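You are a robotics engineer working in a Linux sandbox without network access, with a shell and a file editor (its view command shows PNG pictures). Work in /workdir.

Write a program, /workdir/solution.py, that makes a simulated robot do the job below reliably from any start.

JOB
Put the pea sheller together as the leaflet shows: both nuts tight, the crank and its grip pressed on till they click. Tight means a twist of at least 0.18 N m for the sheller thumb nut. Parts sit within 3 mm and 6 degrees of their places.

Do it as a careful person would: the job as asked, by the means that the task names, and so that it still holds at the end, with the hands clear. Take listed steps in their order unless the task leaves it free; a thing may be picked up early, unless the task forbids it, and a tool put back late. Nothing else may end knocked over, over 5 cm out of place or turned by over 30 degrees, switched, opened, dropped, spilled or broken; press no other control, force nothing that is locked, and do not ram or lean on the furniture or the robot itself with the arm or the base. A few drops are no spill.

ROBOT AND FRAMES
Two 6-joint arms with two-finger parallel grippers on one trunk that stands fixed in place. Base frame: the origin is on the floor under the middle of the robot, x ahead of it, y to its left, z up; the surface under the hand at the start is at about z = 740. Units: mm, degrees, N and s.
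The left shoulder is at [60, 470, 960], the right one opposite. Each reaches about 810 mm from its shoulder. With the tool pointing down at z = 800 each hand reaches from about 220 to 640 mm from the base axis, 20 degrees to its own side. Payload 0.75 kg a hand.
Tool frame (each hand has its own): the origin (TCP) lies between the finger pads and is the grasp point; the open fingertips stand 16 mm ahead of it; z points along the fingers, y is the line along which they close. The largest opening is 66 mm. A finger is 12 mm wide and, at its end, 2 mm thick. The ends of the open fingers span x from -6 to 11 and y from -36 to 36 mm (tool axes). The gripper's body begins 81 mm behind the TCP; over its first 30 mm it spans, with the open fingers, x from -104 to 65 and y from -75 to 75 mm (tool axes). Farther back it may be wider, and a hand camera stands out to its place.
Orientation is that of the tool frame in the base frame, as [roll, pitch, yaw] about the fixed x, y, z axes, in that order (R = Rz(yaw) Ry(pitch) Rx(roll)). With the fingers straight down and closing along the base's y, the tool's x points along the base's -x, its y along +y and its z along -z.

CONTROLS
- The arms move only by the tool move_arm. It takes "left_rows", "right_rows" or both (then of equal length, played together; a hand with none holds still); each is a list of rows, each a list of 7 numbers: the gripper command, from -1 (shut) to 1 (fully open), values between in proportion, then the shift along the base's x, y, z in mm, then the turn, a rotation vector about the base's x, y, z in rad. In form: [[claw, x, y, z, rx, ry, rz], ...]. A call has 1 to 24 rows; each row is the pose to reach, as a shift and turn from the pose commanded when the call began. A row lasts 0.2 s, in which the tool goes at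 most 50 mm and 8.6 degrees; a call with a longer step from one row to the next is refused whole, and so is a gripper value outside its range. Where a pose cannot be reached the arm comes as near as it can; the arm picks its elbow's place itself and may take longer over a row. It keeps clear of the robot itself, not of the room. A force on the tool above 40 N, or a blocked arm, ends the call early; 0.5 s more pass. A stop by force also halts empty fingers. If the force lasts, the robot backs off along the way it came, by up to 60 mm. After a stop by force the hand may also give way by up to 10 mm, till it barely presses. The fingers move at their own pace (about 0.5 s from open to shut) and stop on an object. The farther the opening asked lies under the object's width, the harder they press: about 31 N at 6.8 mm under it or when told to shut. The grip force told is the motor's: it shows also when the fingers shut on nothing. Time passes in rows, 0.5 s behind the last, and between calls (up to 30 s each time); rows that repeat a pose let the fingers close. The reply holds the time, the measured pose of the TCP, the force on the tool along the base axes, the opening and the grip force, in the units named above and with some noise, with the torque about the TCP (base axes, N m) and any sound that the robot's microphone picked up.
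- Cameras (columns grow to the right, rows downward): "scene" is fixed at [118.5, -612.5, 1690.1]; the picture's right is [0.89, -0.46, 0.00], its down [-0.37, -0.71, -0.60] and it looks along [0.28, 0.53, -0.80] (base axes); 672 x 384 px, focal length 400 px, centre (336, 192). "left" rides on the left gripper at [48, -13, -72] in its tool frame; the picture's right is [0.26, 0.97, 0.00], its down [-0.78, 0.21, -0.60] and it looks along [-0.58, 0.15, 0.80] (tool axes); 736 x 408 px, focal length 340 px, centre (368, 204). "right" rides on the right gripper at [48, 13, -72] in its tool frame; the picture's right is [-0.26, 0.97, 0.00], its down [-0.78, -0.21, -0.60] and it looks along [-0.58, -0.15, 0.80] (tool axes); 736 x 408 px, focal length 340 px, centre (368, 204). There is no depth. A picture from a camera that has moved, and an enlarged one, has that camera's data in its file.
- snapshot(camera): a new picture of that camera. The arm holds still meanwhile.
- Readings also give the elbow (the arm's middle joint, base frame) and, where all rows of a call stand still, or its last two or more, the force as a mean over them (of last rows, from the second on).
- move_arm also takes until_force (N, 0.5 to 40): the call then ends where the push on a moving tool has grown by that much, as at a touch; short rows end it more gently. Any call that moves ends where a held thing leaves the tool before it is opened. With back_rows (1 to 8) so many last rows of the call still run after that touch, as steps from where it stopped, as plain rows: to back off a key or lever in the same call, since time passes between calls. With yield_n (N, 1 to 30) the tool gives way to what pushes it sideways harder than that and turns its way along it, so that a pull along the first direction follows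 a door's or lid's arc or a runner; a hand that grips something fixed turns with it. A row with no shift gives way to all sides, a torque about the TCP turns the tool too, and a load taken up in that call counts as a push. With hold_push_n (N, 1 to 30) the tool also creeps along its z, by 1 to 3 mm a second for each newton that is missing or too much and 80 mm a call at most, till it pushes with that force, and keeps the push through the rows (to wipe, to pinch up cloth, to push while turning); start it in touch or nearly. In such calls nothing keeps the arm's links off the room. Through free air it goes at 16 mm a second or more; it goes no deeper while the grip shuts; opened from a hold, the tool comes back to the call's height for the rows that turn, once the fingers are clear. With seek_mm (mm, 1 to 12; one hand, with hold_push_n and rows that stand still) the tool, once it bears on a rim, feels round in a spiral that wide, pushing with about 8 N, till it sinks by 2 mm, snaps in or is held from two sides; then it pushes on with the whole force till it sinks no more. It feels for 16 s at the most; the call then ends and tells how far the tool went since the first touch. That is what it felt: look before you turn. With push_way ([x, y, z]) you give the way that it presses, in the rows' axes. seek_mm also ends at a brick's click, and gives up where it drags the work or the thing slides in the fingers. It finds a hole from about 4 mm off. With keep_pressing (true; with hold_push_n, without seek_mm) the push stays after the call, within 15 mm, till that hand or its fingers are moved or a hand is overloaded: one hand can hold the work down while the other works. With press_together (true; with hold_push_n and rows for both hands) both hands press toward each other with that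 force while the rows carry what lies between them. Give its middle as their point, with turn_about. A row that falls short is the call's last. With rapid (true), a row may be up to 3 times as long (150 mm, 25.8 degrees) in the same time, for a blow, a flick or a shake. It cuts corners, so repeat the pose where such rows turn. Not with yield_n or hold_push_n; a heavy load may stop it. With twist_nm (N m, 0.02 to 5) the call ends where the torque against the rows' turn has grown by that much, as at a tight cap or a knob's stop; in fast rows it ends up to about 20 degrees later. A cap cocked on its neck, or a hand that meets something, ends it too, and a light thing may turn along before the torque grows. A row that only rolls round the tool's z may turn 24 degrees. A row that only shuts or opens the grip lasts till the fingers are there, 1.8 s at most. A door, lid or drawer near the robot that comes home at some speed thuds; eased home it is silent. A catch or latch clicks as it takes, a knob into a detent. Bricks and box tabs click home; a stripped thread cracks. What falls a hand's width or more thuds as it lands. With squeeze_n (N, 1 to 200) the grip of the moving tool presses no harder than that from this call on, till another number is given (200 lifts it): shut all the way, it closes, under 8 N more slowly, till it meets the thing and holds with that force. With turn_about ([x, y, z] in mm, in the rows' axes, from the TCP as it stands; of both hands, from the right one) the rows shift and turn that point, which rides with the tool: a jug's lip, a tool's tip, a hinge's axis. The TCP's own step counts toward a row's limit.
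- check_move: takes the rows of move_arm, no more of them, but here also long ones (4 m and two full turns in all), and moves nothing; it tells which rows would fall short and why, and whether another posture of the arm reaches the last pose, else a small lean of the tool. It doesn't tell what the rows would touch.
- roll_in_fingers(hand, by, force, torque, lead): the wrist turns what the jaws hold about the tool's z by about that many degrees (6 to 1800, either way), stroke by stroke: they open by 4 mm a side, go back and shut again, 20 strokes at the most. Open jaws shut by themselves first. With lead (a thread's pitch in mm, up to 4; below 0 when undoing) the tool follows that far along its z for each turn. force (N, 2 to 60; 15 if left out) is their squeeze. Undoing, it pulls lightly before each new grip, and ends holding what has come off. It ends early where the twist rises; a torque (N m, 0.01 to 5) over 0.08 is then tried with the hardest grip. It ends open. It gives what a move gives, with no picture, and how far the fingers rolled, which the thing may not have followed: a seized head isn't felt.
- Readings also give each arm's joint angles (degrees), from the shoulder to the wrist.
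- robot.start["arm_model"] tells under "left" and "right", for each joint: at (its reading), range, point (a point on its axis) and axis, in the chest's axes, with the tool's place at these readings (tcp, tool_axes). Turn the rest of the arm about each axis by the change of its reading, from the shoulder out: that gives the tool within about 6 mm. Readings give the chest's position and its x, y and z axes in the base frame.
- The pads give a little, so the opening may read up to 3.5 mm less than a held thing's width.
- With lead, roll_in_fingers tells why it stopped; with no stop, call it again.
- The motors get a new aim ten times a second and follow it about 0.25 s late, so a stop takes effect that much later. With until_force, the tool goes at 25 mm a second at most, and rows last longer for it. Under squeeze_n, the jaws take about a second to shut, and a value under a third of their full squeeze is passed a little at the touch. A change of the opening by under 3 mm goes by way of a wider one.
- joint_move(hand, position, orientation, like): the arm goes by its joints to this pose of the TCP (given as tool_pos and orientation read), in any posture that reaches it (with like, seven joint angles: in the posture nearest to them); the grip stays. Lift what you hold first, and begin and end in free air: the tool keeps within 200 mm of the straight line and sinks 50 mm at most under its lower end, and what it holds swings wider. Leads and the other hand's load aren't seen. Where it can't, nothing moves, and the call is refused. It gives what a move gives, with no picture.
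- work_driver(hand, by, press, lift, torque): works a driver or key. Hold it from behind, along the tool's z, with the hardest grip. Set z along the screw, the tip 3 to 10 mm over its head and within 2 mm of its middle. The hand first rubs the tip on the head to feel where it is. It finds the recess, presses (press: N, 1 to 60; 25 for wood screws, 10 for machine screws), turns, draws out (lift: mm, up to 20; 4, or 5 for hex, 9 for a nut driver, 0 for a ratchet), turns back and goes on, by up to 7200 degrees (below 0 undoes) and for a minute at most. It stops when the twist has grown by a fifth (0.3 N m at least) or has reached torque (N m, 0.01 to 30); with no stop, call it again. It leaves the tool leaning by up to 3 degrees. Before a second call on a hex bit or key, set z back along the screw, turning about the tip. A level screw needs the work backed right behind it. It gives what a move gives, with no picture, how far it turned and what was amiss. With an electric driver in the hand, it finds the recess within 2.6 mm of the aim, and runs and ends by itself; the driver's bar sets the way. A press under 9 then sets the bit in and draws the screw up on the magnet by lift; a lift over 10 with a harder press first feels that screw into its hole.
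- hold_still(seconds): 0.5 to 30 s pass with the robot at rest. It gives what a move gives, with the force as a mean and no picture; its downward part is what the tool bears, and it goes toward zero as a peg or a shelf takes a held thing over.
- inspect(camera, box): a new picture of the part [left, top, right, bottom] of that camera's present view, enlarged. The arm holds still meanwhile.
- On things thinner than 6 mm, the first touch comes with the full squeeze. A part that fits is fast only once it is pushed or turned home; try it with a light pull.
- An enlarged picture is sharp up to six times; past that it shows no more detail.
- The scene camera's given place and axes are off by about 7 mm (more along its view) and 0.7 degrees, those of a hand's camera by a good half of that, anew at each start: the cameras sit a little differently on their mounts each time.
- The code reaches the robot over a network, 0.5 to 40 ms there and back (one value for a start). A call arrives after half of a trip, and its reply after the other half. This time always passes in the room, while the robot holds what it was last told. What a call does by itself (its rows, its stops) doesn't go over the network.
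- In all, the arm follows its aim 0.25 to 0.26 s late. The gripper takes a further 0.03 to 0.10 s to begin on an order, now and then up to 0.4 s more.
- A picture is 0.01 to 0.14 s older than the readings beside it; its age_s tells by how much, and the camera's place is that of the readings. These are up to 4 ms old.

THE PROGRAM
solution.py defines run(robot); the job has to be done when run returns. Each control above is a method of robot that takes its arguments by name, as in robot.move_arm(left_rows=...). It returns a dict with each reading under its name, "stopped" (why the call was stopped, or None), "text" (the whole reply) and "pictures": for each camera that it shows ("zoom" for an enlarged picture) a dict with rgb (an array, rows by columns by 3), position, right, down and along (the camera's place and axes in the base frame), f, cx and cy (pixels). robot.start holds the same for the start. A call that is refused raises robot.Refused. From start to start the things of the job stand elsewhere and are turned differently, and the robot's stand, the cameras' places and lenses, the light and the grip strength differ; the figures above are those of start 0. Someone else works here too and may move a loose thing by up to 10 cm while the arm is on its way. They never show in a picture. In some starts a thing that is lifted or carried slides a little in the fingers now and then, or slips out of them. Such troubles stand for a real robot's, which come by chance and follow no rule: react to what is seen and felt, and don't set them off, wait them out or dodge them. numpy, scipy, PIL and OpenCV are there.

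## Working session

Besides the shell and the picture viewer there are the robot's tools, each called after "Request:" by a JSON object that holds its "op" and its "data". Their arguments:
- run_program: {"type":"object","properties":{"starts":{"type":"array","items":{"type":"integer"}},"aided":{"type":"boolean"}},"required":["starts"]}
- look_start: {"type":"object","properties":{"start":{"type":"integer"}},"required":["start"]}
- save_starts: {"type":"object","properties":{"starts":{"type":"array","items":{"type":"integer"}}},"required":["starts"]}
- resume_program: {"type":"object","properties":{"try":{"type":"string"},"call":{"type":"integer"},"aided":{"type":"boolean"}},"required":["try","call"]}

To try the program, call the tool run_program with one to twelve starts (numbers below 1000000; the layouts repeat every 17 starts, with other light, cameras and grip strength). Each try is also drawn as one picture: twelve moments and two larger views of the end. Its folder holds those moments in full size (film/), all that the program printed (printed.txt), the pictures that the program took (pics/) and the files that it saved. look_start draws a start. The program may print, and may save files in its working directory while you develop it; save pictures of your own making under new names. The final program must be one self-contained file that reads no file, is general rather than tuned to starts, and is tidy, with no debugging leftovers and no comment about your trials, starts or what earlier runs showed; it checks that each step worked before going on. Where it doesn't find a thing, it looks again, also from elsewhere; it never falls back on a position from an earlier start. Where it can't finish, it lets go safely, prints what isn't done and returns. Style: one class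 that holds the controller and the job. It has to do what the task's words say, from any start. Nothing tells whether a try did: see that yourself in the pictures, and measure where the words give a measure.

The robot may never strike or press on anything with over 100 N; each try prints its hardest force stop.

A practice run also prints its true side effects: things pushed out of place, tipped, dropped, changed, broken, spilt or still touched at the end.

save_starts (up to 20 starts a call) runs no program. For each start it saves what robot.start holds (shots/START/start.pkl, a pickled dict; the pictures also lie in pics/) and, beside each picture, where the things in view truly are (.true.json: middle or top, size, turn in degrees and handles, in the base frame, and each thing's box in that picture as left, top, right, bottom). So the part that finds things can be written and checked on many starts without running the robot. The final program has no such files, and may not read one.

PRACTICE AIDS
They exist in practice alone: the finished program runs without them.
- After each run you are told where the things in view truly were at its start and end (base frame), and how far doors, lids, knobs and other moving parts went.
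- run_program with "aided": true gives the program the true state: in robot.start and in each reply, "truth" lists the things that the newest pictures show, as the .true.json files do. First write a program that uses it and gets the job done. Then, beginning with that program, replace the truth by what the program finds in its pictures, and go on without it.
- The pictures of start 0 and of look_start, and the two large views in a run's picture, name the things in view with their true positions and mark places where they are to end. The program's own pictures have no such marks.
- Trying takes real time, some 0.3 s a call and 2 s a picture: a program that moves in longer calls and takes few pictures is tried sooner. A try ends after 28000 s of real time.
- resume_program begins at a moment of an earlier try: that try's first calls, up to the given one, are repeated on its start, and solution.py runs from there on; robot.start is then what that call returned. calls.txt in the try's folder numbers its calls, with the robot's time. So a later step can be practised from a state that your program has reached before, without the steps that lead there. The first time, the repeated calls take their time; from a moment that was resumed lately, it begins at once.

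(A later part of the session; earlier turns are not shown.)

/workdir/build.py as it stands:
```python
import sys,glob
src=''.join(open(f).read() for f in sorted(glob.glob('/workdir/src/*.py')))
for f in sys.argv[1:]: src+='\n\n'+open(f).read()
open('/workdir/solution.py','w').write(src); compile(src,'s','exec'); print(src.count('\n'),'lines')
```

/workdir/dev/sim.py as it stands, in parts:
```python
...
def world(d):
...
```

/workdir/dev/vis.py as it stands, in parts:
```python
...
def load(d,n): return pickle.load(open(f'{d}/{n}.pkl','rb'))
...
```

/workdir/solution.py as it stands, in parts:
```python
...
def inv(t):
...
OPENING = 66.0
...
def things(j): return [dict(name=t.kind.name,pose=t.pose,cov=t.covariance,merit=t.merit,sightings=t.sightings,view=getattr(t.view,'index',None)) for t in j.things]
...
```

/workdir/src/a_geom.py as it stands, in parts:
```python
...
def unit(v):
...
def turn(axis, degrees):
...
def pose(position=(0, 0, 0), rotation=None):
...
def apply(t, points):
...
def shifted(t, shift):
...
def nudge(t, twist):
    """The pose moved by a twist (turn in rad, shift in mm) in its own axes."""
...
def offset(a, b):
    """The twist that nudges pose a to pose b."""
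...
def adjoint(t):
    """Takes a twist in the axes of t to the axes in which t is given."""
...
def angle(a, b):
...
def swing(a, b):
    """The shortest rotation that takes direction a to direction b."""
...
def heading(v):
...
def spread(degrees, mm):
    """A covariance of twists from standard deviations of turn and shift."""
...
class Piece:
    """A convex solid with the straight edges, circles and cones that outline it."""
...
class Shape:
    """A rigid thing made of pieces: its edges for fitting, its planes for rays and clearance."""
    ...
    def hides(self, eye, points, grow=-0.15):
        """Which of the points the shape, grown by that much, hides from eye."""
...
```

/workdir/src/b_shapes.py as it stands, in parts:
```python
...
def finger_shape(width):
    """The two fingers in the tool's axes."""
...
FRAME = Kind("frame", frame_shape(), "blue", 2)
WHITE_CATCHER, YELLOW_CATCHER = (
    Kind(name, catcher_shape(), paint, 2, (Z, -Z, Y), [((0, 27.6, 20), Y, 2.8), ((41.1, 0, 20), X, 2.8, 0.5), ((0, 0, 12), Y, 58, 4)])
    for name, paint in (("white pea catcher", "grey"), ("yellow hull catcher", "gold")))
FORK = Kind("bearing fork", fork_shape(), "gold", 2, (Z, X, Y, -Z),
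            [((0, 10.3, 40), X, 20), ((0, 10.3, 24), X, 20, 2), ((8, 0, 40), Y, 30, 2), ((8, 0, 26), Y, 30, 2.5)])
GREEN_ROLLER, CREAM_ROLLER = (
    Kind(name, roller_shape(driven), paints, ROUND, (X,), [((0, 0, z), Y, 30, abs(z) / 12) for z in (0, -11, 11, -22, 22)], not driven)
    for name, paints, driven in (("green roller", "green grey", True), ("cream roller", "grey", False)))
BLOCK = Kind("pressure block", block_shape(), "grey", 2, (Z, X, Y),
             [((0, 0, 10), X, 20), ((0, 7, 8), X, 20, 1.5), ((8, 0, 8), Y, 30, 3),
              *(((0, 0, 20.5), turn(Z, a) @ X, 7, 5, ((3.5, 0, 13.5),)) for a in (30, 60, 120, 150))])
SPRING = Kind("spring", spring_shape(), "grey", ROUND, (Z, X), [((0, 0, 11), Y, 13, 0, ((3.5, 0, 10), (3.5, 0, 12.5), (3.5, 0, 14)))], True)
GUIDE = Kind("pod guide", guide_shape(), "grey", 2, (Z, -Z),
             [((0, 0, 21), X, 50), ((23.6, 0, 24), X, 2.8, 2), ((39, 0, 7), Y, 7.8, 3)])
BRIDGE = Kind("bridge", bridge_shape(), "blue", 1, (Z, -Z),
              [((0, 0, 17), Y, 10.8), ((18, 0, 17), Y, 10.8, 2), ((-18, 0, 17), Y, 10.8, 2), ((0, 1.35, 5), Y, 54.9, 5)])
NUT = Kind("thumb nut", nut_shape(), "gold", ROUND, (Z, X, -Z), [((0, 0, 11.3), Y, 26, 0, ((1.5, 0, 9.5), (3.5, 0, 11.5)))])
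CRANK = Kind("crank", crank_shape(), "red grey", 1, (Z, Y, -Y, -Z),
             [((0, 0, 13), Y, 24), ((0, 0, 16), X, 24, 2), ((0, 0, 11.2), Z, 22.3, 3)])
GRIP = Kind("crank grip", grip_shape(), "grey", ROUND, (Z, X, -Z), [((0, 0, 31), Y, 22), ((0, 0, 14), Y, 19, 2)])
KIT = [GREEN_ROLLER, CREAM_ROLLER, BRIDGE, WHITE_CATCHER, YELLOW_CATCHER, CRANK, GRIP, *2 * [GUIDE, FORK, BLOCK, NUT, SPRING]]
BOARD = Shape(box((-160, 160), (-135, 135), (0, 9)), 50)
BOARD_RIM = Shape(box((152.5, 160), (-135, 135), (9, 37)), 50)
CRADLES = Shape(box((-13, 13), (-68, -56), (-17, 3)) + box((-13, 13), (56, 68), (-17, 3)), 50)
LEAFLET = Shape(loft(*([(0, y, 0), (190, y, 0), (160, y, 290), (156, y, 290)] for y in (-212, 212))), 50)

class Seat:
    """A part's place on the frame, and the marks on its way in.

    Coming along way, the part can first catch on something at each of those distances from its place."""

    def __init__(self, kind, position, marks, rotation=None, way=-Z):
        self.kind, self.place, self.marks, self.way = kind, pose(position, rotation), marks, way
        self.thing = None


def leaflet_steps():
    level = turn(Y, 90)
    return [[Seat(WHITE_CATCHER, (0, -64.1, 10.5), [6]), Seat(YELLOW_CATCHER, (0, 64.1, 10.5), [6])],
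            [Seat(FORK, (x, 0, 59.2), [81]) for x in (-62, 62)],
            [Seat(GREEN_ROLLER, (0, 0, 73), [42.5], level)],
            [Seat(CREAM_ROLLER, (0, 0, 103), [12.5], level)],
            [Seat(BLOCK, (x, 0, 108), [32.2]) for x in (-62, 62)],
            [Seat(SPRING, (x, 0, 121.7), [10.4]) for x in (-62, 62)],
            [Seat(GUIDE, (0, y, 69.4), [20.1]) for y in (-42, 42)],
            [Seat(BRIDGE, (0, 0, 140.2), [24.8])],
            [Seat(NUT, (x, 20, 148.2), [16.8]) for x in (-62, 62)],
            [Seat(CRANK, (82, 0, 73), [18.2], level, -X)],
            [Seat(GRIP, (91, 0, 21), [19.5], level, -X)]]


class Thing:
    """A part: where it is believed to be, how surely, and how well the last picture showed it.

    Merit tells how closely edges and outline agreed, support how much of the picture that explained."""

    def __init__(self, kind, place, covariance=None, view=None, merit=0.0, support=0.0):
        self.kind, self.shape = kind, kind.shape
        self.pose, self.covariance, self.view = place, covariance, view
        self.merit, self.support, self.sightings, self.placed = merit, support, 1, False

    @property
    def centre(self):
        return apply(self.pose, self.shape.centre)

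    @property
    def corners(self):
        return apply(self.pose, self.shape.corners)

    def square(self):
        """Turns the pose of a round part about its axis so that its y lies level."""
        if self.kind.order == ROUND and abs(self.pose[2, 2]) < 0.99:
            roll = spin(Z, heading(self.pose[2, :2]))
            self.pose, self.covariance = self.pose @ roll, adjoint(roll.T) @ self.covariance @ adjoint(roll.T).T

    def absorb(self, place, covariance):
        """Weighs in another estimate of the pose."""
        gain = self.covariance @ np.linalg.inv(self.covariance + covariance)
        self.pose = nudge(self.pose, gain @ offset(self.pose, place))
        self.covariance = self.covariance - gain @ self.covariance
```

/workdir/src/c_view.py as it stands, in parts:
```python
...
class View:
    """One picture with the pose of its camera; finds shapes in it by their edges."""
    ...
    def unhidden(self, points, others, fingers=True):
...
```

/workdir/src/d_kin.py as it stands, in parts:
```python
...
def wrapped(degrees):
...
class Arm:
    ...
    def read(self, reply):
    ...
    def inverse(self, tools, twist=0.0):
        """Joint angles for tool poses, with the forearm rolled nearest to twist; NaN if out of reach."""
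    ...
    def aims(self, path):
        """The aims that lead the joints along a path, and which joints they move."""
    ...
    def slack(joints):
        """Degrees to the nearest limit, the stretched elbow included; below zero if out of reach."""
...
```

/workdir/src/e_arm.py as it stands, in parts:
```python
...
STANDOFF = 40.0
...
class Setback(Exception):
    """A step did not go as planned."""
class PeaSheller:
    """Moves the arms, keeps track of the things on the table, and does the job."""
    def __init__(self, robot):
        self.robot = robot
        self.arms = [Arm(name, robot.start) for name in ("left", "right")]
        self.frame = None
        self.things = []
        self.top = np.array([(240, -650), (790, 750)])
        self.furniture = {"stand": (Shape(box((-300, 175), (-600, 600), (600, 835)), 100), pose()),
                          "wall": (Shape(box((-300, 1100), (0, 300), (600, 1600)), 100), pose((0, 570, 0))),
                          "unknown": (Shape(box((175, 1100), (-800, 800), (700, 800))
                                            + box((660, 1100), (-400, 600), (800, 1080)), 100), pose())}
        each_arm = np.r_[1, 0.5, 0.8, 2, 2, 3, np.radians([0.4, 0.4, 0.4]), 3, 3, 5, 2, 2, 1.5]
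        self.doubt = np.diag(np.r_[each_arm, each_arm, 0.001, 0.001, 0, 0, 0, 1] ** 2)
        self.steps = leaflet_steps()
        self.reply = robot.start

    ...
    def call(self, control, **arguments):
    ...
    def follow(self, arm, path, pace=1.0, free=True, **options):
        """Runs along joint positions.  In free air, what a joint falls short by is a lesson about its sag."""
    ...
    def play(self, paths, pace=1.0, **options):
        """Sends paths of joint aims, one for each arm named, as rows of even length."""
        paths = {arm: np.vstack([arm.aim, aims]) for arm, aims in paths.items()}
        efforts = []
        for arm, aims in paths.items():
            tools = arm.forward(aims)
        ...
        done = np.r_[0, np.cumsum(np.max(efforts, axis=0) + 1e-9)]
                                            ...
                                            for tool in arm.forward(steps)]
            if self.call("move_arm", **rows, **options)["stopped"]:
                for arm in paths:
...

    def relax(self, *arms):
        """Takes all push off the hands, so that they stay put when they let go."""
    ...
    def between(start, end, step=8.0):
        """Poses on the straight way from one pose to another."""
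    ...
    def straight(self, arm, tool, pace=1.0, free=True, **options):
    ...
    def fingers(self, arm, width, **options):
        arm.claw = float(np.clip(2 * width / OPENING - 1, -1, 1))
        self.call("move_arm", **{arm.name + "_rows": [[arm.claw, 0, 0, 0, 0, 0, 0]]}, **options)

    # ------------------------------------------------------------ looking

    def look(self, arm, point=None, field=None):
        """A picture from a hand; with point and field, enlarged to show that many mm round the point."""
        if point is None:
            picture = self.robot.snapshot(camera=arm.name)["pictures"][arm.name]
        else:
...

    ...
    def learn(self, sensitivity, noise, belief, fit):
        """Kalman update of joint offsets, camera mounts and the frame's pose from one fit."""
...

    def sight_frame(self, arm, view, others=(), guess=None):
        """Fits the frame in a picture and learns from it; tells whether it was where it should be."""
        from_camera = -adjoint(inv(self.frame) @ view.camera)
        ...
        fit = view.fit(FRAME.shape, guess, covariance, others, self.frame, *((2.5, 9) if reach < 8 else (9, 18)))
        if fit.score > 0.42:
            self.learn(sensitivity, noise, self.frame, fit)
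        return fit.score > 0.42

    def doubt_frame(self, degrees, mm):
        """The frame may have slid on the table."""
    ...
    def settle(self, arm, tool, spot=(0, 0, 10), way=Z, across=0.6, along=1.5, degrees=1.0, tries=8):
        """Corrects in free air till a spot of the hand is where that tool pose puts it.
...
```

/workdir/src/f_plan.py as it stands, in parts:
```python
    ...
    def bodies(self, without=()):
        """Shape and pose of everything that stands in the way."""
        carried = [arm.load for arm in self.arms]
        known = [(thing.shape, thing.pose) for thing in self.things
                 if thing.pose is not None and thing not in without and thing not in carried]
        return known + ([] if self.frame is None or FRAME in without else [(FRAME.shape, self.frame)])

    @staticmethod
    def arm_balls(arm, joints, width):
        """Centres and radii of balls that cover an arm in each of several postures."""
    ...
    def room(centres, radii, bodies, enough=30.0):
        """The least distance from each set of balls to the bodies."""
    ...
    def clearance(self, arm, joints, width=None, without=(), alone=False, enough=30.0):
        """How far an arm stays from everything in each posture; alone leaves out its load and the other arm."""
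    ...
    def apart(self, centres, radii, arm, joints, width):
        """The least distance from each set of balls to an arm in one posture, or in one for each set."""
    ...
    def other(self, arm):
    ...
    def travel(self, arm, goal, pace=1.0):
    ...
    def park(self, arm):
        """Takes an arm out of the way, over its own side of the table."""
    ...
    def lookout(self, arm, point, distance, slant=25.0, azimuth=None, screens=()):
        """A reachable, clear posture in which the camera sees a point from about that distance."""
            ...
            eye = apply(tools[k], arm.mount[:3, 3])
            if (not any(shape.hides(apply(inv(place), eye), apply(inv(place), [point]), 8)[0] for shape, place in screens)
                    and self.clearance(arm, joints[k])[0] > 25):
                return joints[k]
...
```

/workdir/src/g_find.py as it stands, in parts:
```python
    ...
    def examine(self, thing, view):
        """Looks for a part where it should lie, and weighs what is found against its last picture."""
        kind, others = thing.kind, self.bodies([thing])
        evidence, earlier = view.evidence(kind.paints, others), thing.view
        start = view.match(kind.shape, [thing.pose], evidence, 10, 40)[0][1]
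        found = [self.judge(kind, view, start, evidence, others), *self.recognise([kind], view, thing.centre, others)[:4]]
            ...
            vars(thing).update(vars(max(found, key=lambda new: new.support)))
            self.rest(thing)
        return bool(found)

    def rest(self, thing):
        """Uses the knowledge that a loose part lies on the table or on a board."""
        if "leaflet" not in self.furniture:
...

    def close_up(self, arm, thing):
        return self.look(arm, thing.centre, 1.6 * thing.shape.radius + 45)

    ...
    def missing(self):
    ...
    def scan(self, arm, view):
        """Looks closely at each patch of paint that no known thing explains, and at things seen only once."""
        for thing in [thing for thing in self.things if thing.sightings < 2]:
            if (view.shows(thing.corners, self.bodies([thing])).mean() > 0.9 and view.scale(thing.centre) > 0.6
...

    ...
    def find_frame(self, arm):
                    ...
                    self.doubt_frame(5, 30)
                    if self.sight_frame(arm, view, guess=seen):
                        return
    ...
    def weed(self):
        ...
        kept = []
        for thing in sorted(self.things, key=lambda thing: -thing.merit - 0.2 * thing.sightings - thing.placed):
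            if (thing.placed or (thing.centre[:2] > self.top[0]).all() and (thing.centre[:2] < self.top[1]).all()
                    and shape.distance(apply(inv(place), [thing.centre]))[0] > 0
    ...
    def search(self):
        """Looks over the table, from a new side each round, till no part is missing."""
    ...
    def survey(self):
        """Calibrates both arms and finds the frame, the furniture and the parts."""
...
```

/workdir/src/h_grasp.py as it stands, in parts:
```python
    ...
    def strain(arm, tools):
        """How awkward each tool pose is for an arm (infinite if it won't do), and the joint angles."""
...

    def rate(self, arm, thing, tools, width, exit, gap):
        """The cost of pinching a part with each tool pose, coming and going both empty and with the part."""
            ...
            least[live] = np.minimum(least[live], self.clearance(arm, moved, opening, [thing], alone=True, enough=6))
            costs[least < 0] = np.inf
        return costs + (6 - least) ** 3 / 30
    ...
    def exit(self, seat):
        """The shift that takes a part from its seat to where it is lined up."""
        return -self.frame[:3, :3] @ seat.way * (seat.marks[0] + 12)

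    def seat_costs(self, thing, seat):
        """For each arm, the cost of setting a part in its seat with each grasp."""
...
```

```bash
cd /workdir && cat > src/i_handle.py <<'E'

    # ------------------------------------------------------------ taking a part and putting it down

    def overlook(self, arm, thing, tool):
        """Takes the camera, turned as in that tool pose if it can be, to where it sees the whole part."""
        camera, screens = tool @ arm.mount, self.screens(thing)
        distance = 110 + 1.8 * thing.shape.radius
        for more in (0, 40, 80):
            eye = thing.centre - camera[:3, :3] @ unit((0, -0.23, 1)) * (distance + more)
            joints = arm.inverse(pose(eye, camera[:3, :3]) @ inv(arm.mount))
            if (arm.slack(joints) > 1 and abs(joints[4]) > 5 and self.clearance(arm, joints)[0] > 12
                    and (thing.seat is not None or self.in_sight(eye, thing.centre, screens))):
                break
        else:
            joints = self.lookout(arm, thing.centre, distance + 70, screens=screens)
        if joints is None:
            raise Setback("the %s can't be looked at" % thing.kind.name)
        self.travel(arm, joints)
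        return self.close_up(arm, thing)

    def lose(self, thing, point):
        """Forgets where a part lies, but notes where to look for it first."""
        self.things.remove(thing)
        self.haunts.append(point)

    def prepare(self, thing, **wishes):
        """Plans a part's next move, and plans it again on a close look with the hand that is to take it."""
        plan = self.plan(thing, **wishes)
        for _ in range(3):
            arm, before = plan.arm, thing.centre
            self.park(self.other(arm))
            self.fingers(arm, OPENING)
            if not self.examine(thing, self.overlook(arm, thing, plan.tool)):
                self.lose(thing, before)
                raise Setback("the %s isn't where it was" % thing.kind.name)
            plan = self.plan(thing, **wishes)
            if plan.arm is arm and np.linalg.norm(thing.centre - before) < 15:
                break
        return plan

    def pick(self, thing, plan):
        arm, tool, width = plan.arm, plan.tool, plan.grasp.width
        joints = arm.inverse(tool)
        gap = next((gap for gap in (7, 5.5) if self.clearance(arm, joints, width + 2 * gap, [thing], True)[0] > 3), 4)
        self.fingers(arm, width + 2 * gap)
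        self.travel(arm, arm.inverse(tool @ pose((0, 0, -STANDOFF)), joints[3]))
        hold = inv(tool) @ thing.pose
        view = self.close_up(arm, thing)
        fit = view.fit(thing.shape, thing.pose, thing.covariance + spread(0.5, 0.8), self.screens(thing))
        if fit.length > 40 and fit.score < 0.3:
            raise Setback("the %s has moved" % thing.kind.name)
        thing.pose = fit.pose if fit.score > 0.45 else thing.pose
        tool = thing.pose @ inv(hold)
        self.straight(arm, tool @ pose((0, 0, -22)), 0.3)
        self.settle(arm, tool @ pose((0, 0, -22)), way=tool[:3, 2], across=1.2, along=3, degrees=2, tries=4)
        self.straight(arm, tool, 0.15, free=False)
        if np.linalg.norm((arm.tool - tool)[:3, 3]) > 7:
            self.straight(arm, tool @ pose((0, 0, -STANDOFF)), 0.3, free=False)
            raise Setback("the fingers met something on the way to the " + thing.kind.name)
        self.settle(arm, tool, across=1.5, along=1.2, degrees=2.5, tries=3)
        arm.hold = inv(nudge(np.eye(4), offset(tool, arm.tool) * (0, 1, 0, 1, 0, 1))) @ hold
        self.fingers(arm, 0)
        if abs(arm.width + 0.8 - width) > min(3.5, 0.6 * width):
            self.fingers(arm, width + 2 * gap)
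            self.straight(arm, tool @ pose((0, 0, -STANDOFF)), 0.3)
            raise Setback("the fingers didn't close on the %s as they should" % thing.kind.name)
        arm.load, arm.pinched, thing.seat = thing, arm.width, None
        self.straight(arm, shifted(tool, 30 * Z), 0.25, free=False)

    def gauge(self, arm):
        """Measures how the part sits in the fingers, in which it may have slid or turned."""
        thing, pad = arm.load, pose((3.5, 0, 10))
        if arm.width < arm.pinched - min(4, 0.6 * arm.pinched):
            raise Setback("the %s has left the fingers" % thing.kind.name)
        thing.pose = arm.tool @ arm.hold
        view = self.close_up(arm, thing)
        tool = view.fingers[0][1]
        about = adjoint(inv(arm.hold) @ pad)
        snug, slid = (about @ spread(degrees, mm) @ about.T for degrees, mm in (((1.2, 3, 1.5), (1.2, 0.4, 1.2)), ((1.5, 8, 2), (3, 0.4, 3))))
        best = first = view.fit(thing.shape, tool @ arm.hold, snug, rounds=12)
        for x, z, degrees in itertools.product((0, -4, 4), (0, -4, 4, 8), (0, -12, 12)) if first.score < 0.75 else ():
            guess = tool @ pad @ pose((x, 0, z), turn(Y, degrees)) @ inv(pad) @ arm.hold
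            fit = view.fit(thing.shape, guess, slid)
            if fit.score > max(best.score, first.score + 0.1) and fit.length > 0.5 * first.length:
                best = fit
        if best.score < 0.3:
            raise Setback("the %s isn't seen in the fingers as it should be" % thing.kind.name)
        arm.hold = inv(tool) @ best.pose
        return best

    def bring(self, arm, place, exit, gap):
        """Carries the load to where it is lined up with a place; gives the twin that it is to take there."""
        thing = arm.load
        costs = self.rate(arm, thing, place @ thing.kind.twins @ inv(arm.hold), arm.width, exit, gap, -1.5)
        if not np.isfinite(costs).any():
            raise Setback("as it is held, the %s can't be set down there" % thing.kind.name)
        twin = thing.kind.twins[costs.argmin()]
        self.travel(arm, arm.inverse(shifted(place @ twin @ inv(arm.hold), exit)), 0.8)
        return twin

    def push(self, arm, tool, way, most):
        """Moves to a tool pose and, where the hand falls short, aims up to most mm beyond; gives what is lacking."""
        self.straight(arm, tool, 0.12, free=False)
        beyond = 0.0
        while (short := (tool - arm.tool)[:3, 3] @ way) > 0.5 and beyond < most:
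            beyond = min(beyond + max(short, 2), most)
            self.follow(arm, arm.inverse(shifted(tool, beyond * way), arm.joints[3]), 0.12, free=False)
        return short

    def release(self, arm, gap):
        thing = arm.load
        self.relax(arm)
        thing.pose, thing.covariance, thing.view = arm.tool @ arm.hold, spread(3, 2), None
        arm.load = None
        tool = arm.tool
        self.fingers(arm, arm.width + 1 + 2 * gap)
        self.straight(arm, tool @ pose((0, 0, -STANDOFF)), 0.2, free=False)

    def put_down(self, arm, place):
        self.gauge(arm)
        twin = self.bring(arm, place, 30 * Z, 4)
        self.gauge(arm)
        tool = place @ twin @ inv(arm.hold)
        self.straight(arm, shifted(tool, 8 * Z), 0.3)
        self.settle(arm, shifted(tool, 8 * Z), across=2.5, along=2, degrees=2, tries=3)
        self.push(arm, shifted(tool, -1.0 * Z), -Z, 2)
        self.release(arm, 4)

    # ------------------------------------------------------------ setting a part in its seat

    def sight_seat(self, arm, seat, twin):
        """Measures the frame and the load with the same camera; gives the tool pose that seats the load."""
        self.doubt_frame(0.2, 0.5)
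        seen = self.sight_frame(arm, self.look(arm), [(arm.load.shape, arm.tool @ arm.hold), *self.bodies([FRAME])])
        if seen is None:
            raise Setback("the frame isn't where it was")
        self.gauge(arm)
        return seen @ seat.place @ twin @ inv(arm.hold)

    def enter(self, arm, seat):
        """Lines the load up and feels it past the mouth of its seat; gives the tool pose that seats it."""
        self.gauge(arm)
        twin = self.bring(arm, self.frame @ seat.place, self.exit(seat), 2.5)
        way = self.frame[:3, :3] @ seat.way
        sideways = self.frame[:3, :3] @ swing(-Z, seat.way)
        for k, dither in enumerate([(0, 0), (0, 0), (1.5, 0), (-1.5, 0), (0, 1.5), (0, -1.5), (2, 2), (-2, -2), (2, -2), (-2, 2)]):
            if k in (0, 1, 6):
                aligned = self.sight_seat(arm, seat, twin)
            tool = shifted(aligned, sideways @ (*dither, 0))
            above = shifted(tool, -way * (seat.mouth + 5))
            self.straight(arm, above, 0.25, free=k == 0)
            self.settle(arm, above, apply(arm.hold @ inv(twin), (0, 0, 0)), way, degrees=np.clip(35 / arm.load.shape.radius, 0.5, 1.2))
            if self.push(arm, shifted(tool, -way * (seat.mouth - 5.5)), way, 3) < 3:
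                return tool
            self.straight(arm, shifted(tool, self.exit(seat)) if k in (0, 5) else above, 0.25, free=False)
        self.straight(arm, shifted(tool, self.exit(seat)), 0.25, free=False)
        raise Setback("the %s won't enter its seat" % seat.kind.name)

    def lower(self, arm, seat, tool):
        """Slides the load home, shaking it a little where it sticks."""
        if self.push(arm, shifted(tool, -0.5 * Z), -Z, 4) < 2:
            return
        for size in (1.5, 2.5, 3.5):
            circle = [shifted(tool, turn(Z, a) @ (size, 0, -3 - size)) for a in range(0, 721, 45)] + [shifted(tool, -3 * Z)]
            self.follow(arm, arm.inverse(np.array(circle), arm.joints[3]), 0.06, free=False)
            if arm.tool[2, 3] - tool[2, 3] < 2:
                return
        self.straight(arm, shifted(tool, self.exit(seat)), 0.15, free=False)
        raise Setback("the %s sticks above its seat" % seat.kind.name)

    def misfit(self, arm, seat):
        """How the part is seen to sit: the share of its edges that agree, and how far off it is in mm and degrees."""
        thing = seat.thing
        thing.pose = self.frame @ seat.place
        view = self.overlook(arm, thing, arm.tool)
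        seen = self.sight_frame(arm, self.look(arm), self.bodies([FRAME]))
        if seen is None:
            raise Setback("the frame isn't where it was")
        view = self.close_up(arm, thing)
        place = seen @ seat.place
        fit = view.fit(thing.shape, place, spread(3, 1.5), self.bodies([thing]), reach=3, rounds=12)
        error = offset(place, fit.pose)
        return fit.score, np.linalg.norm(error[3:]), np.degrees(np.linalg.norm(error[:3]))
E
cat > src/j_job.py <<'E'

    # ------------------------------------------------------------ bringing the frame within reach

    def berth(self):
        """Where the frame should stand: both studs under a hand that points straight down, the crank's side free."""
        boards = [self.furniture[arm.name + " board"] for arm in self.arms]
        middle = np.mean([place[1, 3] for _, place in boards])
        facing = 90 * np.sign(heading(self.frame[:3, 0]))
        nuts = np.mean([thing.centre for thing in self.things if thing.kind is NUT] or [self.arms[0].shoulder], axis=0)
        nearer = min(self.arms, key=lambda arm: np.linalg.norm(arm.shoulder - nuts))

        def cost(place):
            studs = apply(place, [(x, 20, 0) for x in (-62, 62)])
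            excess = {arm: np.maximum(np.linalg.norm((studs - arm.shoulder)[:, :2], axis=1) - 535, 0) for arm in self.arms}
            outline = apply(place, [(x, y, 5) for x, y in [*itertools.product((-85, 85), (-105, 105)), (150, 0)]])
            return (np.sum(np.min(list(excess.values()), axis=0) ** 2) / 10 + min(excess[nearer].max(), 60) + abs(place[1, 3]) / 10
                    + 500 * (self.room(outline[None], np.zeros(5), boards)[0] < 2) + 3 * max(abs(wrapped(heading(place[:3, 0]) - facing)) - 12, 0)
                    + 20 * (place is not self.frame))

        x = max(self.top[0, 0] + 85, 345)
        return min([self.frame] + [pose((x, middle + y, self.table), turn(Z, facing)) for y in range(-75, 76, 5)], key=cost)

    def towing(self, arm, frames):
        """Ways for an arm to keep hold of a guide pin while the frame takes those poses: cost and tool poses."""
        turns = frames[:, :3, :3] @ frames[0, :3, :3].T
        tools = []
        for x, y, follows, yaw, tilt in itertools.product((-62, 62), (-42, 42), (0, 1), range(0, 360, 20), range(-45, 46, 15)):
            rotations = (turns if follows else np.eye(3)[None]) @ turn(Z, yaw) @ turn(Y, 180 + tilt)
            tools.append(np.tile(np.eye(4), (len(frames), 1, 1)))
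            tools[-1][:, :3, :3], tools[-1][:, :3, 3] = rotations, frames[:, :3] @ (x, y, 81, 1) - rotations @ (3.5, 0, 10)
        tools = np.array(tools)
        costs, joints = self.strain(arm, tools)
        costs = np.where(np.abs(np.diff(joints, axis=1)).max((1, 2)) < 15, costs.max(1), np.inf)
        for k in (-1, len(frames) // 2, 0):
            self.frame, live = frames[k], np.isfinite(costs)
            costs[live] = np.maximum(costs[live], self.rate(arm, None, tools[live, k], 10, 0 * Z, 3))
        return [(costs[k], tools[k]) for k in np.argsort(costs)[:40] if np.isfinite(costs[k])]

    def tow_plan(self, goal):
        """Tool poses for both hands that slide the frame to the goal, or as far toward it as they can."""
        frames = np.array([self.frame, *self.between(self.frame, goal, 6)])
        left, right = self.arms
        while len(frames) > 2:
            pairs = itertools.product(self.towing(left, frames), self.towing(right, frames))
            for (_, ours), (_, theirs) in sorted(pairs, key=lambda pair: pair[0][0] + pair[1][0]):
                some = [0, len(frames) // 2, -1]
                if self.apart(*self.arm_balls(left, left.inverse(ours[some]), 16), right, right.inverse(theirs[some]), 16).min() > 35:
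                    return frames, {left: ours, right: theirs}
            frames = frames[:len(frames) // 2 + 1]
        raise Setback("the hands can't both reach the frame")

    def tow(self, goal):
        """Slides the frame over the table with a hand on a guide pin at each side."""
        frames, paths = self.tow_plan(goal)
        for arm, tools in paths.items():
            self.fingers(arm, 16)
            self.travel(arm, arm.inverse(tools[0] @ pose((0, 0, -STANDOFF))))
            seen = self.sight_frame(arm, self.look(arm), self.bodies([FRAME]))
            if seen is None:
                raise Setback("the frame isn't where it was")
            tool = seen @ inv(frames[0]) @ tools[0]
            self.straight(arm, tool @ pose((0, 0, -15)), 0.3)
            self.settle(arm, tool @ pose((0, 0, -15)), way=tool[:3, 2], across=1.2, along=3, degrees=2, tries=4)
            self.straight(arm, tool, 0.15, free=False)
            self.settle(arm, tool, across=1.5, degrees=2.5, tries=3)
        try:
            for arm in self.arms:
                self.fingers(arm, 0)
            if any(abs(arm.width - 5.2) > 2.5 for arm in self.arms):
                raise Setback("a hand missed its pin")
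            before = [apply(arm.tool, (3.5, 0, 10)) for arm in self.arms]
            self.doubt_frame(3, 6)
            self.play({arm: arm.aims(arm.inverse(tools))[0] for arm, tools in paths.items()}, 0.15)
            lags = {arm: np.clip((tools[-1] - arm.tool)[:3, 3] * (1, 1, 0), -12, 12) for arm, tools in paths.items()}
            self.play({arm: arm.aims(arm.inverse(shifted(paths[arm][-1], lag))[None])[0] for arm, lag in lags.items()}, 0.1)
            after = [apply(arm.tool, (3.5, 0, 10)) for arm in self.arms]
            rotation = turn(Z, heading(after[1] - after[0]) - heading(before[1] - before[0]))
            self.frame = pose((np.mean(after, 0) - rotation @ np.mean(before, 0)) * (1, 1, 0), rotation) @ self.frame
        finally:
            self.relax(*self.arms)
            for arm in self.arms:
                self.fingers(arm, 16)
            for arm in self.arms:
                self.straight(arm, arm.tool @ pose((0, 0, -STANDOFF)), 0.3, free=False)
        for arm in self.arms:
            if self.sight_frame(arm, self.look(arm), self.bodies([FRAME])) is None:
                raise Setback("the frame isn't where it was")

    def site_frame(self):
        """Clears the frame's way and draws it to where the hands can work on it from above."""
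        for _ in range(16):
            goal = self.berth()
            if np.linalg.norm(offset(self.frame, goal) * (100, 100, 100, 1, 1, 1)) < 12:
                return
            lane = [(FRAME.shape, place) for place in self.between(self.frame, goal, 25)]
            in_way = [thing for thing in self.things if thing.seat is None
                      and self.room(thing.corners[None], np.zeros(len(thing.corners)), lane)[0] < 12]
            try:
                if in_way:
                    plan = self.prepare(in_way[0], keep_out=lane)
                    self.pick(in_way[0], plan)
                    self.put_down(plan.arm, plan.spot)
                else:
                    self.tow(goal)
            except Setback as setback:
                self.recover(setback)
        raise Setback("the frame couldn't be drawn within reach")

    # ------------------------------------------------------------ the job

    def fit_part(self, seat, moves):
        """Makes one move with a part for that seat: into the seat, or to a spot from which it can get there."""
        loose = [thing for thing in self.things if thing.kind is seat.kind and thing.seat is None]
        if not loose:
            self.search()
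            return
        thing = min(loose, key=lambda thing: np.linalg.norm(thing.centre - (self.frame @ seat.place)[:3, 3]))
        plan = self.prepare(thing, goal=self.seat_costs(thing, seat), patience=4 + 3 * moves)
        arm = plan.arm
        self.pick(thing, plan)
        if plan.spot is not None:
            self.put_down(arm, plan.spot)
            return
        self.lower(arm, seat, self.enter(arm, seat))
        self.release(arm, 2.5)
        thing.seat, seat.thing = seat, thing
        self.fingers(arm, OPENING) if self.clearance(arm, arm.joints, OPENING)[0] > 5 else None
        self.misfit(arm, seat)

    def recover(self, setback):
        print("setback:", setback)
        raise setback

    def install(self, seat):
        for moves in range(12):
            try:
                self.fit_part(seat, moves)
            except Setback as setback:
                self.recover(setback)
            if seat.thing is not None:
                return
        raise Setback("the %s couldn't be fitted" % seat.kind.name)
E
python3 - <<'E'
import re
def sub(p,*pairs):
    s=open(p).read()
    for a,b in pairs:
        assert a in s,(p,a); s=s.replace(a,b)
    open(p,'w').write(s)
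open('/workdir/dev/sub.py','w').write('''def sub(p,*pairs):
    p='/workdir/'+p; s=open(p).read()
    for a,b in pairs:
        assert a in s,(p,a); s=s.replace(a,b)
    open(p,'w').write(s)
def cut(p,a,b,new):
    p='/workdir/'+p; s=open(p).read(); i=s.index(a); k=s.index(b,i+1) if b else len(s); open(p,'w').write(s[:i]+new+s[k:])
''')
exec(open('/workdir/dev/sub.py').read())
cut('src/b_shapes.py','class Seat:','class Thing:','''class Seat:
    """A part's place on the frame.

    Coming along way, the part is lined up from lift mm off and meets the seat's mouth that far from its place."""

    def __init__(self, kind, position, mouth, lift=None, rotation=None, way=-Z):
        self.kind, self.place, self.way = kind, pose(position, rotation), way
        self.mouth, self.lift = mouth, lift or mouth + 15
        self.thing = None


def leaflet_steps():
    level = turn(Y, 90)
    return [[Seat(WHITE_CATCHER, (0, -64.1, 10.5), 6), Seat(YELLOW_CATCHER, (0, 64.1, 10.5), 6)],
            [Seat(FORK, (x, 0, 59.2), 81) for x in (-62, 62)],
            [Seat(GREEN_ROLLER, (0, 0, 73), 42.5, 82, level)],
            [Seat(CREAM_ROLLER, (0, 0, 103), 12.5, 52, level)],
            [Seat(BLOCK, (x, 0, 108), 32.2) for x in (-62, 62)],
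            [Seat(SPRING, (x, 0, 121.7), 10.4, 28) for x in (-62, 62)],
            [Seat(GUIDE, (0, y, 69.4), 20.1) for y in (-42, 42)],
            [Seat(BRIDGE, (0, 0, 140.2), 24.8)],
            [Seat(NUT, (x, 20, 148.2), 16.8) for x in (-62, 62)],
            [Seat(CRANK, (82, 0, 73), 18.2, None, level, -X)],
            [Seat(GRIP, (91, 0, 21), 19.5, None, level, -X)]]


''')
sub('src/b_shapes.py',('self.sightings, self.placed = merit, support, 1, False','self.sightings, self.seat = merit, support, 1, None'))
sub('src/h_grasp.py',('(seat.marks[0] + 12)','seat.lift'),('width, exit, gap):','width, exit, gap, tightest=0.0):'),('costs[least < 0]','costs[least < tightest]'))
sub('src/f_plan.py',('''        known = [(thing.shape, thing.pose) for thing in self.things
                 if thing.pose is not None and thing not in without and thing not in carried]
        return known + ([] if self.frame is None or FRAME in without else [(FRAME.shape, self.frame)])
''','''        known = [(thing.shape, thing.pose if thing.seat is None else self.frame @ thing.seat.place)
                 for thing in self.things if thing not in without and thing not in carried]
        return known + ([] if self.frame is None or FRAME in without else [(FRAME.shape, self.frame)])

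    def screens(self, thing):
        """What may hide a part."""
        return self.bodies([thing]) + [body for name, body in self.furniture.items() if name.endswith("rim")]

    @staticmethod
    def in_sight(eye, point, screens):
        return not any(shape.hides(apply(inv(place), eye), apply(inv(place), [point]), 2)[0] for shape, place in screens)
'''),('''            if (not any(shape.hides(apply(inv(place), eye), apply(inv(place), [point]), 8)[0] for shape, place in screens)
                    and self.clearance(arm, joints[k])[0] > 25):''','''            if self.in_sight(eye, point, screens) and self.clearance(arm, joints[k])[0] > 25:'''))
sub('src/e_arm.py',('''tells whether it was where it should be."""''','''gives its pose as seen, or None if it isn't there."""'''),
('''        if fit.score > 0.42:
            self.learn(sensitivity, noise, self.frame, fit)
        return fit.score > 0.42
''','''        if fit.score < 0.42:
            return None
        self.learn(sensitivity, noise, self.frame, fit)
        return arm.tool @ arm.mount @ inv(view.camera) @ fit.pose
'''),('        self.things = []\n','        self.things, self.haunts = [], []\n'),
('''        arm.claw = float(np.clip(2 * width / OPENING - 1, -1, 1))
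        self.call("move_arm", **{arm.name + "_rows": [[arm.claw, 0, 0, 0, 0, 0, 0]]}, **options)''','''        claw = float(np.clip(2 * width / OPENING - 1, -1, 1))
        if claw != arm.claw:
            arm.claw = claw
            self.call("move_arm", **{arm.name + "_rows": [[claw, 0, 0, 0, 0, 0, 0]]}, **options)'''))
sub('src/g_find.py',('if self.sight_frame(arm, view, guess=seen):','if self.sight_frame(arm, view, guess=seen) is not None:'),
('-thing.merit - 0.2 * thing.sightings - thing.placed','(thing.seat is None, -thing.merit - 0.2 * thing.sightings)'),('(thing.placed or','(thing.seat is not None or'),
('''        kind, others = thing.kind, self.bodies([thing])
''','''        kind, others = thing.kind, self.bodies([thing])
        others += [body for body in self.screens(thing)[len(others):] if not view.unhidden(thing.corners, [body], False).all()]
'''),
('if thing.sightings < 2]','if thing.sightings < 2 and thing.seat is None]'),
('''            self.rest(thing)
        self.search()
        return views
''','''            self.rest(thing)
            if thing.kind in (GREEN_ROLLER, CREAM_ROLLER):
                self.furniture[thing.kind.name + " cradles"] = (CRADLES, pose(thing.pose[:3, 3], turn(Z, heading(thing.pose[:3, 2]) + 90)))
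        self.search()
'''))
E
cat > dev/dbg.py <<'E'
import pickle, time, traceback, sys
np.set_printoptions(precision=1,suppress=True,linewidth=200)
OUT=open('o.txt','w')
class G: calls=0; job=None
def log(*a): print(*[round(float(x),2) if isinstance(x,(float,np.floating)) else x for x in a],file=OUT,flush=True)
DEG=np.array([57.3,57.3,57.3,1,1,1])
class Counted:
    def __init__(s,r): s.r=r; s.start=r.start; s.Refused=r.Refused
    def __getattr__(s,n):
        f=getattr(s.r,n)
        def g(**k): G.calls+=1; return f(**k)
        return g
def light(v): return dict(pic=dict(rgb=cv2.imencode('.jpg',v.rgb,[cv2.IMWRITE_JPEG_QUALITY,95,cv2.IMWRITE_JPEG_SAMPLING_FACTOR,cv2.IMWRITE_JPEG_SAMPLING_FACTOR_444])[1],f=v.f,cx=v.middle[0]+.5,cy=v.middle[1]+.5),camera=v.camera,tool=v.fingers[0][1],wood=v.wood)
MOVES=[]; SHOTS=[]
def wrap(name,after=None,before=None):
    f=getattr(PeaSheller,name)
    def g(self,*a,**k):
        x=before(self,*a,**k) if before else None
        r=f(self,*a,**k)
        if after: after(self,r,x,*a,**k)
        return r
    setattr(PeaSheller,name,g)
def now(j): return '[%d %.0fs]'%(G.calls,j.reply['t'])
def tilt(T): return round(angle(T[:3,2],Z),1)
def _f(j,r,x,arm,path,pace=1.0,free=True,**o): MOVES.append(dict(h=arm.name,q0=x[0],a0=x[1],sag=x[2],path=np.atleast_2d(path)[-2:],q1=arm.joints,a1=arm.aim.copy(),off=arm.offsets,free=free,load=arm.load.kind.name if arm.load else None,force=arm.force,t=j.reply['t'],call=G.calls))
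wrap('follow',_f,lambda j,arm,*a,**k:(arm.joints,arm.aim.copy(),arm.sag.copy()))
def _l(j,v,x,arm,point=None,field=None):
    fr=sys._getframe(2); by=[]
    while fr and len(by)<3:
        if fr.f_code.co_name not in ('g','close_up'): by.append(fr.f_code.co_name)
        fr=fr.f_back
    v.index=len(SHOTS); SHOTS.append(dict(light(v),h=arm.name,point=point,width=arm.width,t=j.reply['t'],call=G.calls,by=by,q=arm.told_joints,frame=j.frame,fits=[],hold=arm.hold,load=arm.load.kind.name if arm.load else None))
wrap('look',_l)
_fit=View.fit
NAMES={id(k.shape):k.name for k in KIT+[FRAME]}
def fit(self,shape,place,*a,**k):
    r=_fit(self,shape,place,*a,**k); G.fit=r; G.view=getattr(self,'index',None)
    if G.view is not None and G.view<len(SHOTS) and id(shape) in NAMES: SHOTS[G.view]['fits'].append((NAMES[id(shape)],place,r.pose,r.score,r.length))
    return r
View.fit=fit
def hook(name,fmt,before=None):
    if hasattr(PeaSheller,name): wrap(name,lambda j,r,x,*a,**k:log(now(j),name,*fmt(j,r,x,*a,**k)),before)
hook('prepare',lambda j,r,x,th,**k:(th.kind.name,r.arm.name,'at',th.centre,'moved',th.centre-x,'tilt',tilt(th.pose),'m',th.merit,'w',r.grasp.width,'way',r.grasp.tool[:3,2],'spot',None if r.spot is None else r.spot[:3,3],'v',len(SHOTS)-1),lambda j,th,**k:th.centre)
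hook('pick',lambda j,r,x,th,p:('width',p.arm.width,'fit',G.fit.score,G.fit.length,th.centre-x,'hold-nom',offset(inv(p.arm.hold),inv(inv(p.tool)@G.pose0))*DEG),lambda j,th,p:(setattr(G,'pose0',th.pose),th.centre)[1])
def _gd(j,arm,x):
    pad=pose((3.5,0,10)); return offset(pad,arm.hold@inv(x)@pad)*DEG
hook('gauge',lambda j,r,x,arm:(r.score,round(r.length),'d',_gd(j,arm,x),'w',arm.width,'v',len(SHOTS)-1),lambda j,arm:arm.hold)
wrap('sight_frame',lambda j,r,x,arm,*a,**k:log(now(j),'  sight',G.fit.score,round(G.fit.length),None if r is None else (offset(x,r)*DEG),'v',len(SHOTS)-1) if 'leaflet' in j.furniture else None,lambda j,*a,**k:j.frame)
hook('push',lambda j,r,x,arm,tool,way,most:('short',r,'err',(arm.tool-tool)[:3,3]@j.frame[:3,:3],offset(tool,arm.tool)[:3]*57.3,'F',arm.force,'calls',G.calls-x),lambda j,*a:G.calls)
wrap('settle',lambda j,r,x,arm,tool,spot=(0,0,10),*a,**k:log(now(j),'  settle',r,(apply(arm.tool,spot)-apply(tool,spot))@j.frame[:3,:3],offset(tool,arm.tool)[:3]*57.3,'n',G.calls-x) if arm.load or not r else None,lambda j,*a,**k:G.calls)
hook('misfit',lambda j,r,x,arm,seat:(seat.kind.name,*r,'v',len(SHOTS)-1))
hook('tow',lambda j,r,x,goal:('from',x[:3,3],heading(x[:3,0]),'goal',goal[:3,3],'got',j.frame[:3,3],heading(j.frame[:3,0])),lambda j,goal:j.frame)
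def _c(j,r,x,control,**k):
    if r.get('sound') or r['stopped'] or 'click' in r['text'] or 'thud' in r['text'] or control!='move_arm': log(now(j),'!!',control,r['stopped'],[l for l in r['text'].split('\n') if not l.startswith(('left_','right_','chest','t:','truth'))])
wrap('call',_c)
def dump(name,x): pickle.dump(x,open(name+".pkl","wb"))
SHAPES=dict(BOARD=BOARD,BOARD_RIM=BOARD_RIM,CRADLES=CRADLES,LEAFLET=LEAFLET)
def freeze(j):
    seats=[s for st in j.steps for s in st]
    th=[dict(name=t.kind.name,pose=t.pose,cov=t.covariance,merit=t.merit,support=t.support,sightings=t.sightings,seat=seats.index(t.seat) if t.seat else None,view=getattr(t.view,'index',None),pic=light(t.view) if t.view is not None and t.seat is None else None) for t in j.things]
    arms=[{k:(j.things.index(v) if k=='load' and v is not None else v) for k,v in vars(a).items()} for a in j.arms]
    furn={k:(next((n for n,x in SHAPES.items() if x is s),None) or [p.corners for p in s.solids],T) for k,(s,T) in j.furniture.items()}
    rest={k:v for k,v in vars(j).items() if k not in('robot','arms','things','furniture','steps','reply')}
    return dict(things=th,arms=arms,furn=furn,rest=rest,calls=G.calls,t=j.reply['t'],start={k:(v if k!='pictures' else {n:dict(p,rgb=cv2.imencode('.png',p['rgb'])[1]) for n,p in v.items() if n!='scene'}) for k,v in j.robot.start.items() if k!='truth'} if G.first else None)
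def unshot(s):
    p=dict(s['pic']); p['rgb']=cv2.imdecode(p['rgb'],1); v=View(p,s['camera'],s['wood']); v.fingers=[(finger_shape(round(s.get('width',66),1)),s['tool'])]; return v
def thaw(robot,st,start):
    reply=robot.start; robot.start=dict(start,pictures={n:dict(p,rgb=cv2.imdecode(p['rgb'],1)) for n,p in start['pictures'].items()})
    j=PeaSheller(robot); vars(j).update(st['rest']); K={k.name:k for k in KIT}; seats=[s for x in j.steps for s in x]
    for t in st['things']:
        th=Thing(K[t['name']],t['pose'],t['cov'],unshot(t['pic']) if t['pic'] else None,t['merit'],t['support']); th.sightings=t['sightings']; j.things.append(th)
        if t['seat'] is not None: th.seat=seats[t['seat']]; th.seat.thing=th
    for a,d in zip(j.arms,st['arms']):
        vars(a).update(d); a.load=None if d['load'] is None else j.things[d['load']]
    j.furniture={k:(SHAPES[s] if isinstance(s,str) else Shape([Piece(c,[(c[0],c[1])]) for c in s],100),T) for k,(s,T) in st['furn'].items()}
    j.reply=dict(reply,t=st['t']); G.calls=st['calls']; return j
G.first=True; STATES={}
def mark(j,name):
    st=freeze(j)
    if G.first: STATES['start']=st['start']; G.first=False
    STATES[G.calls]=dict(st,name=name,start=None); log('=====',now(j),name,'cpu %.0f wall %.0f'%(time.process_time()-G.c0,time.time()-G.t0))
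def begin(robot,resume=None):
    G.t0,G.c0=time.time(),time.process_time(); robot=Counted(robot)
    if resume:
        S=pickle.load(open('/workdir/runs/%s/states.pkl'%resume[0],'rb')); G.job=thaw(robot,S[resume[1]],S['start']); STATES['start']=S['start']; G.first=False
    else: G.job=PeaSheller(robot)
    return G.job
def finish(j):
    mark(j,'end'); dump('shots',SHOTS); dump('moves',MOVES); dump('states',STATES)
E
cat > dev/e6.py <<'E'
RESUME=None
def run(robot):
    j=begin(robot,RESUME)
    try:
        if not RESUME: j.survey()
        mark(j,'surveyed'); log('missing',[k.name for k in j.missing()])
        j.site_frame()
        for step in j.steps[:8]:
            for seat in step:
                if seat.thing is None: mark(j,seat.kind.name); j.install(seat)
        mark(j,'nuts')
    except Exception: log(traceback.format_exc())
    finish(j)
E
cat > dev/t15.py <<'E'
exec(open('/workdir/dev/sim.py').read())
for d in sys.argv[1:]:
    j=world(d); g=j.berth(); print(d,j.frame[:3,3],heading(j.frame[:3,0]),'->',g[:3,3]); t=time.process_time()
    fr,P=j.tow_plan(g); print(len(fr),fr[-1][:3,3],[(apply(inv(fr[0])@T[0],(3.5,0,10)),round(angle(T[0][:3,2],-Z))) for T in P.values()],time.process_time()-t)
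E
python3 dev/t15.py runs/014_start{2,3,5,8,14}; python3 build.py dev/dbg.py dev/e6.py
```

```text
runs/014_start2 [555.29   7.15 740.28] -83.13452780751307 -> [376.     0.   740.28]
31 [376.     0.   740.28] [(array([-62., -42.,  81.]), 45), (array([ 62., -42.,  81.]), 30)] 3.8761313599999996
runs/014_start3 [534.27  75.87 739.71] -90.02025927675005 -> [376.   119.   739.71]
29 [376.   119.   739.71] [(array([-62., -42.,  81.]), 0), (array([ 62., -42.,  81.]), 45)] 3.0985271270000005
runs/014_start5 [512.64   2.82 740.04] -78.05697127520237 -> [345.    93.   740.04]
33 [345.    93.   740.04] [(array([-62., -42.,  81.]), 30), (array([ 62., -42.,  81.]), 30)] 5.328330969
runs/014_start8 [450.81 -29.32 739.95] -89.53412670922062 -> [376.    -1.   739.95]
2050 linesTraceback (most recent call last):
  File "/workdir/dev/t15.py", line 4, in <module>
    fr,P=j.tow_plan(g); print(len(fr),fr[-1][:3,3],[(apply(inv(fr[0])@T[0],(3.5,0,10)),round(angle(T[0][:3,2],-Z))) for T in P.values()],time.process_time()-t)
         ~~~~~~~~~~^^^
  File "/workdir/solution.py", line 1852, in tow_plan
Setback: the hands can't both reach the frame
```

```bash
cd /workdir && wc -l src/*.py && python3 - <<'E'
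exec(open('/workdir/dev/sub.py').read())
sub('src/j_job.py',('''        for x, y, follows, yaw, tilt in itertools.product((-62, 62), (-42, 42), (0, 1), range(0, 360, 20), range(-45, 46, 15)):
''','''        x = 62 * arm.side * np.sign(frames[-1, 1, 0])
        for y, follows, yaw, tilt in itertools.product((-42, 42), (0, 1), range(0, 360, 20), range(-45, 46, 15)):
'''),('[:40] if','[:100] if'),('for k in (-1, len(frames) // 2, 0):','for k in (len(frames) - 1, len(frames) // 2, 0):'))
E
python3 dev/t15.py runs/014_start{8,14}; python3 build.py dev/dbg.py dev/e6.py
```

```text
   230 src/a_geom.py
   258 src/b_shapes.py
   244 src/c_view.py
   147 src/d_kin.py
   193 src/e_arm.py
   137 src/f_plan.py
   296 src/g_find.py
   114 src/h_grasp.py
   183 src/i_handle.py
   142 src/j_job.py
  1944 total
runs/014_start8 [450.81 -29.32 739.95] -89.53412670922062 -> [376.    -1.   739.95]
15 [376.    -1.   739.95] [(array([-62., -42.,  81.]), 15), (array([62., 42., 81.]), 0)] 5.708254521
runs/014_start14 [509.9  164.71 740.22] 149.32766988223432 -> [372.    97.   740.22]
27 [372.    97.   740.22] [(array([ 62., -42.,  81.]), 15), (array([-62.,  42.,  81.]), 45)] 0.9803518279999999
2051 lines
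```

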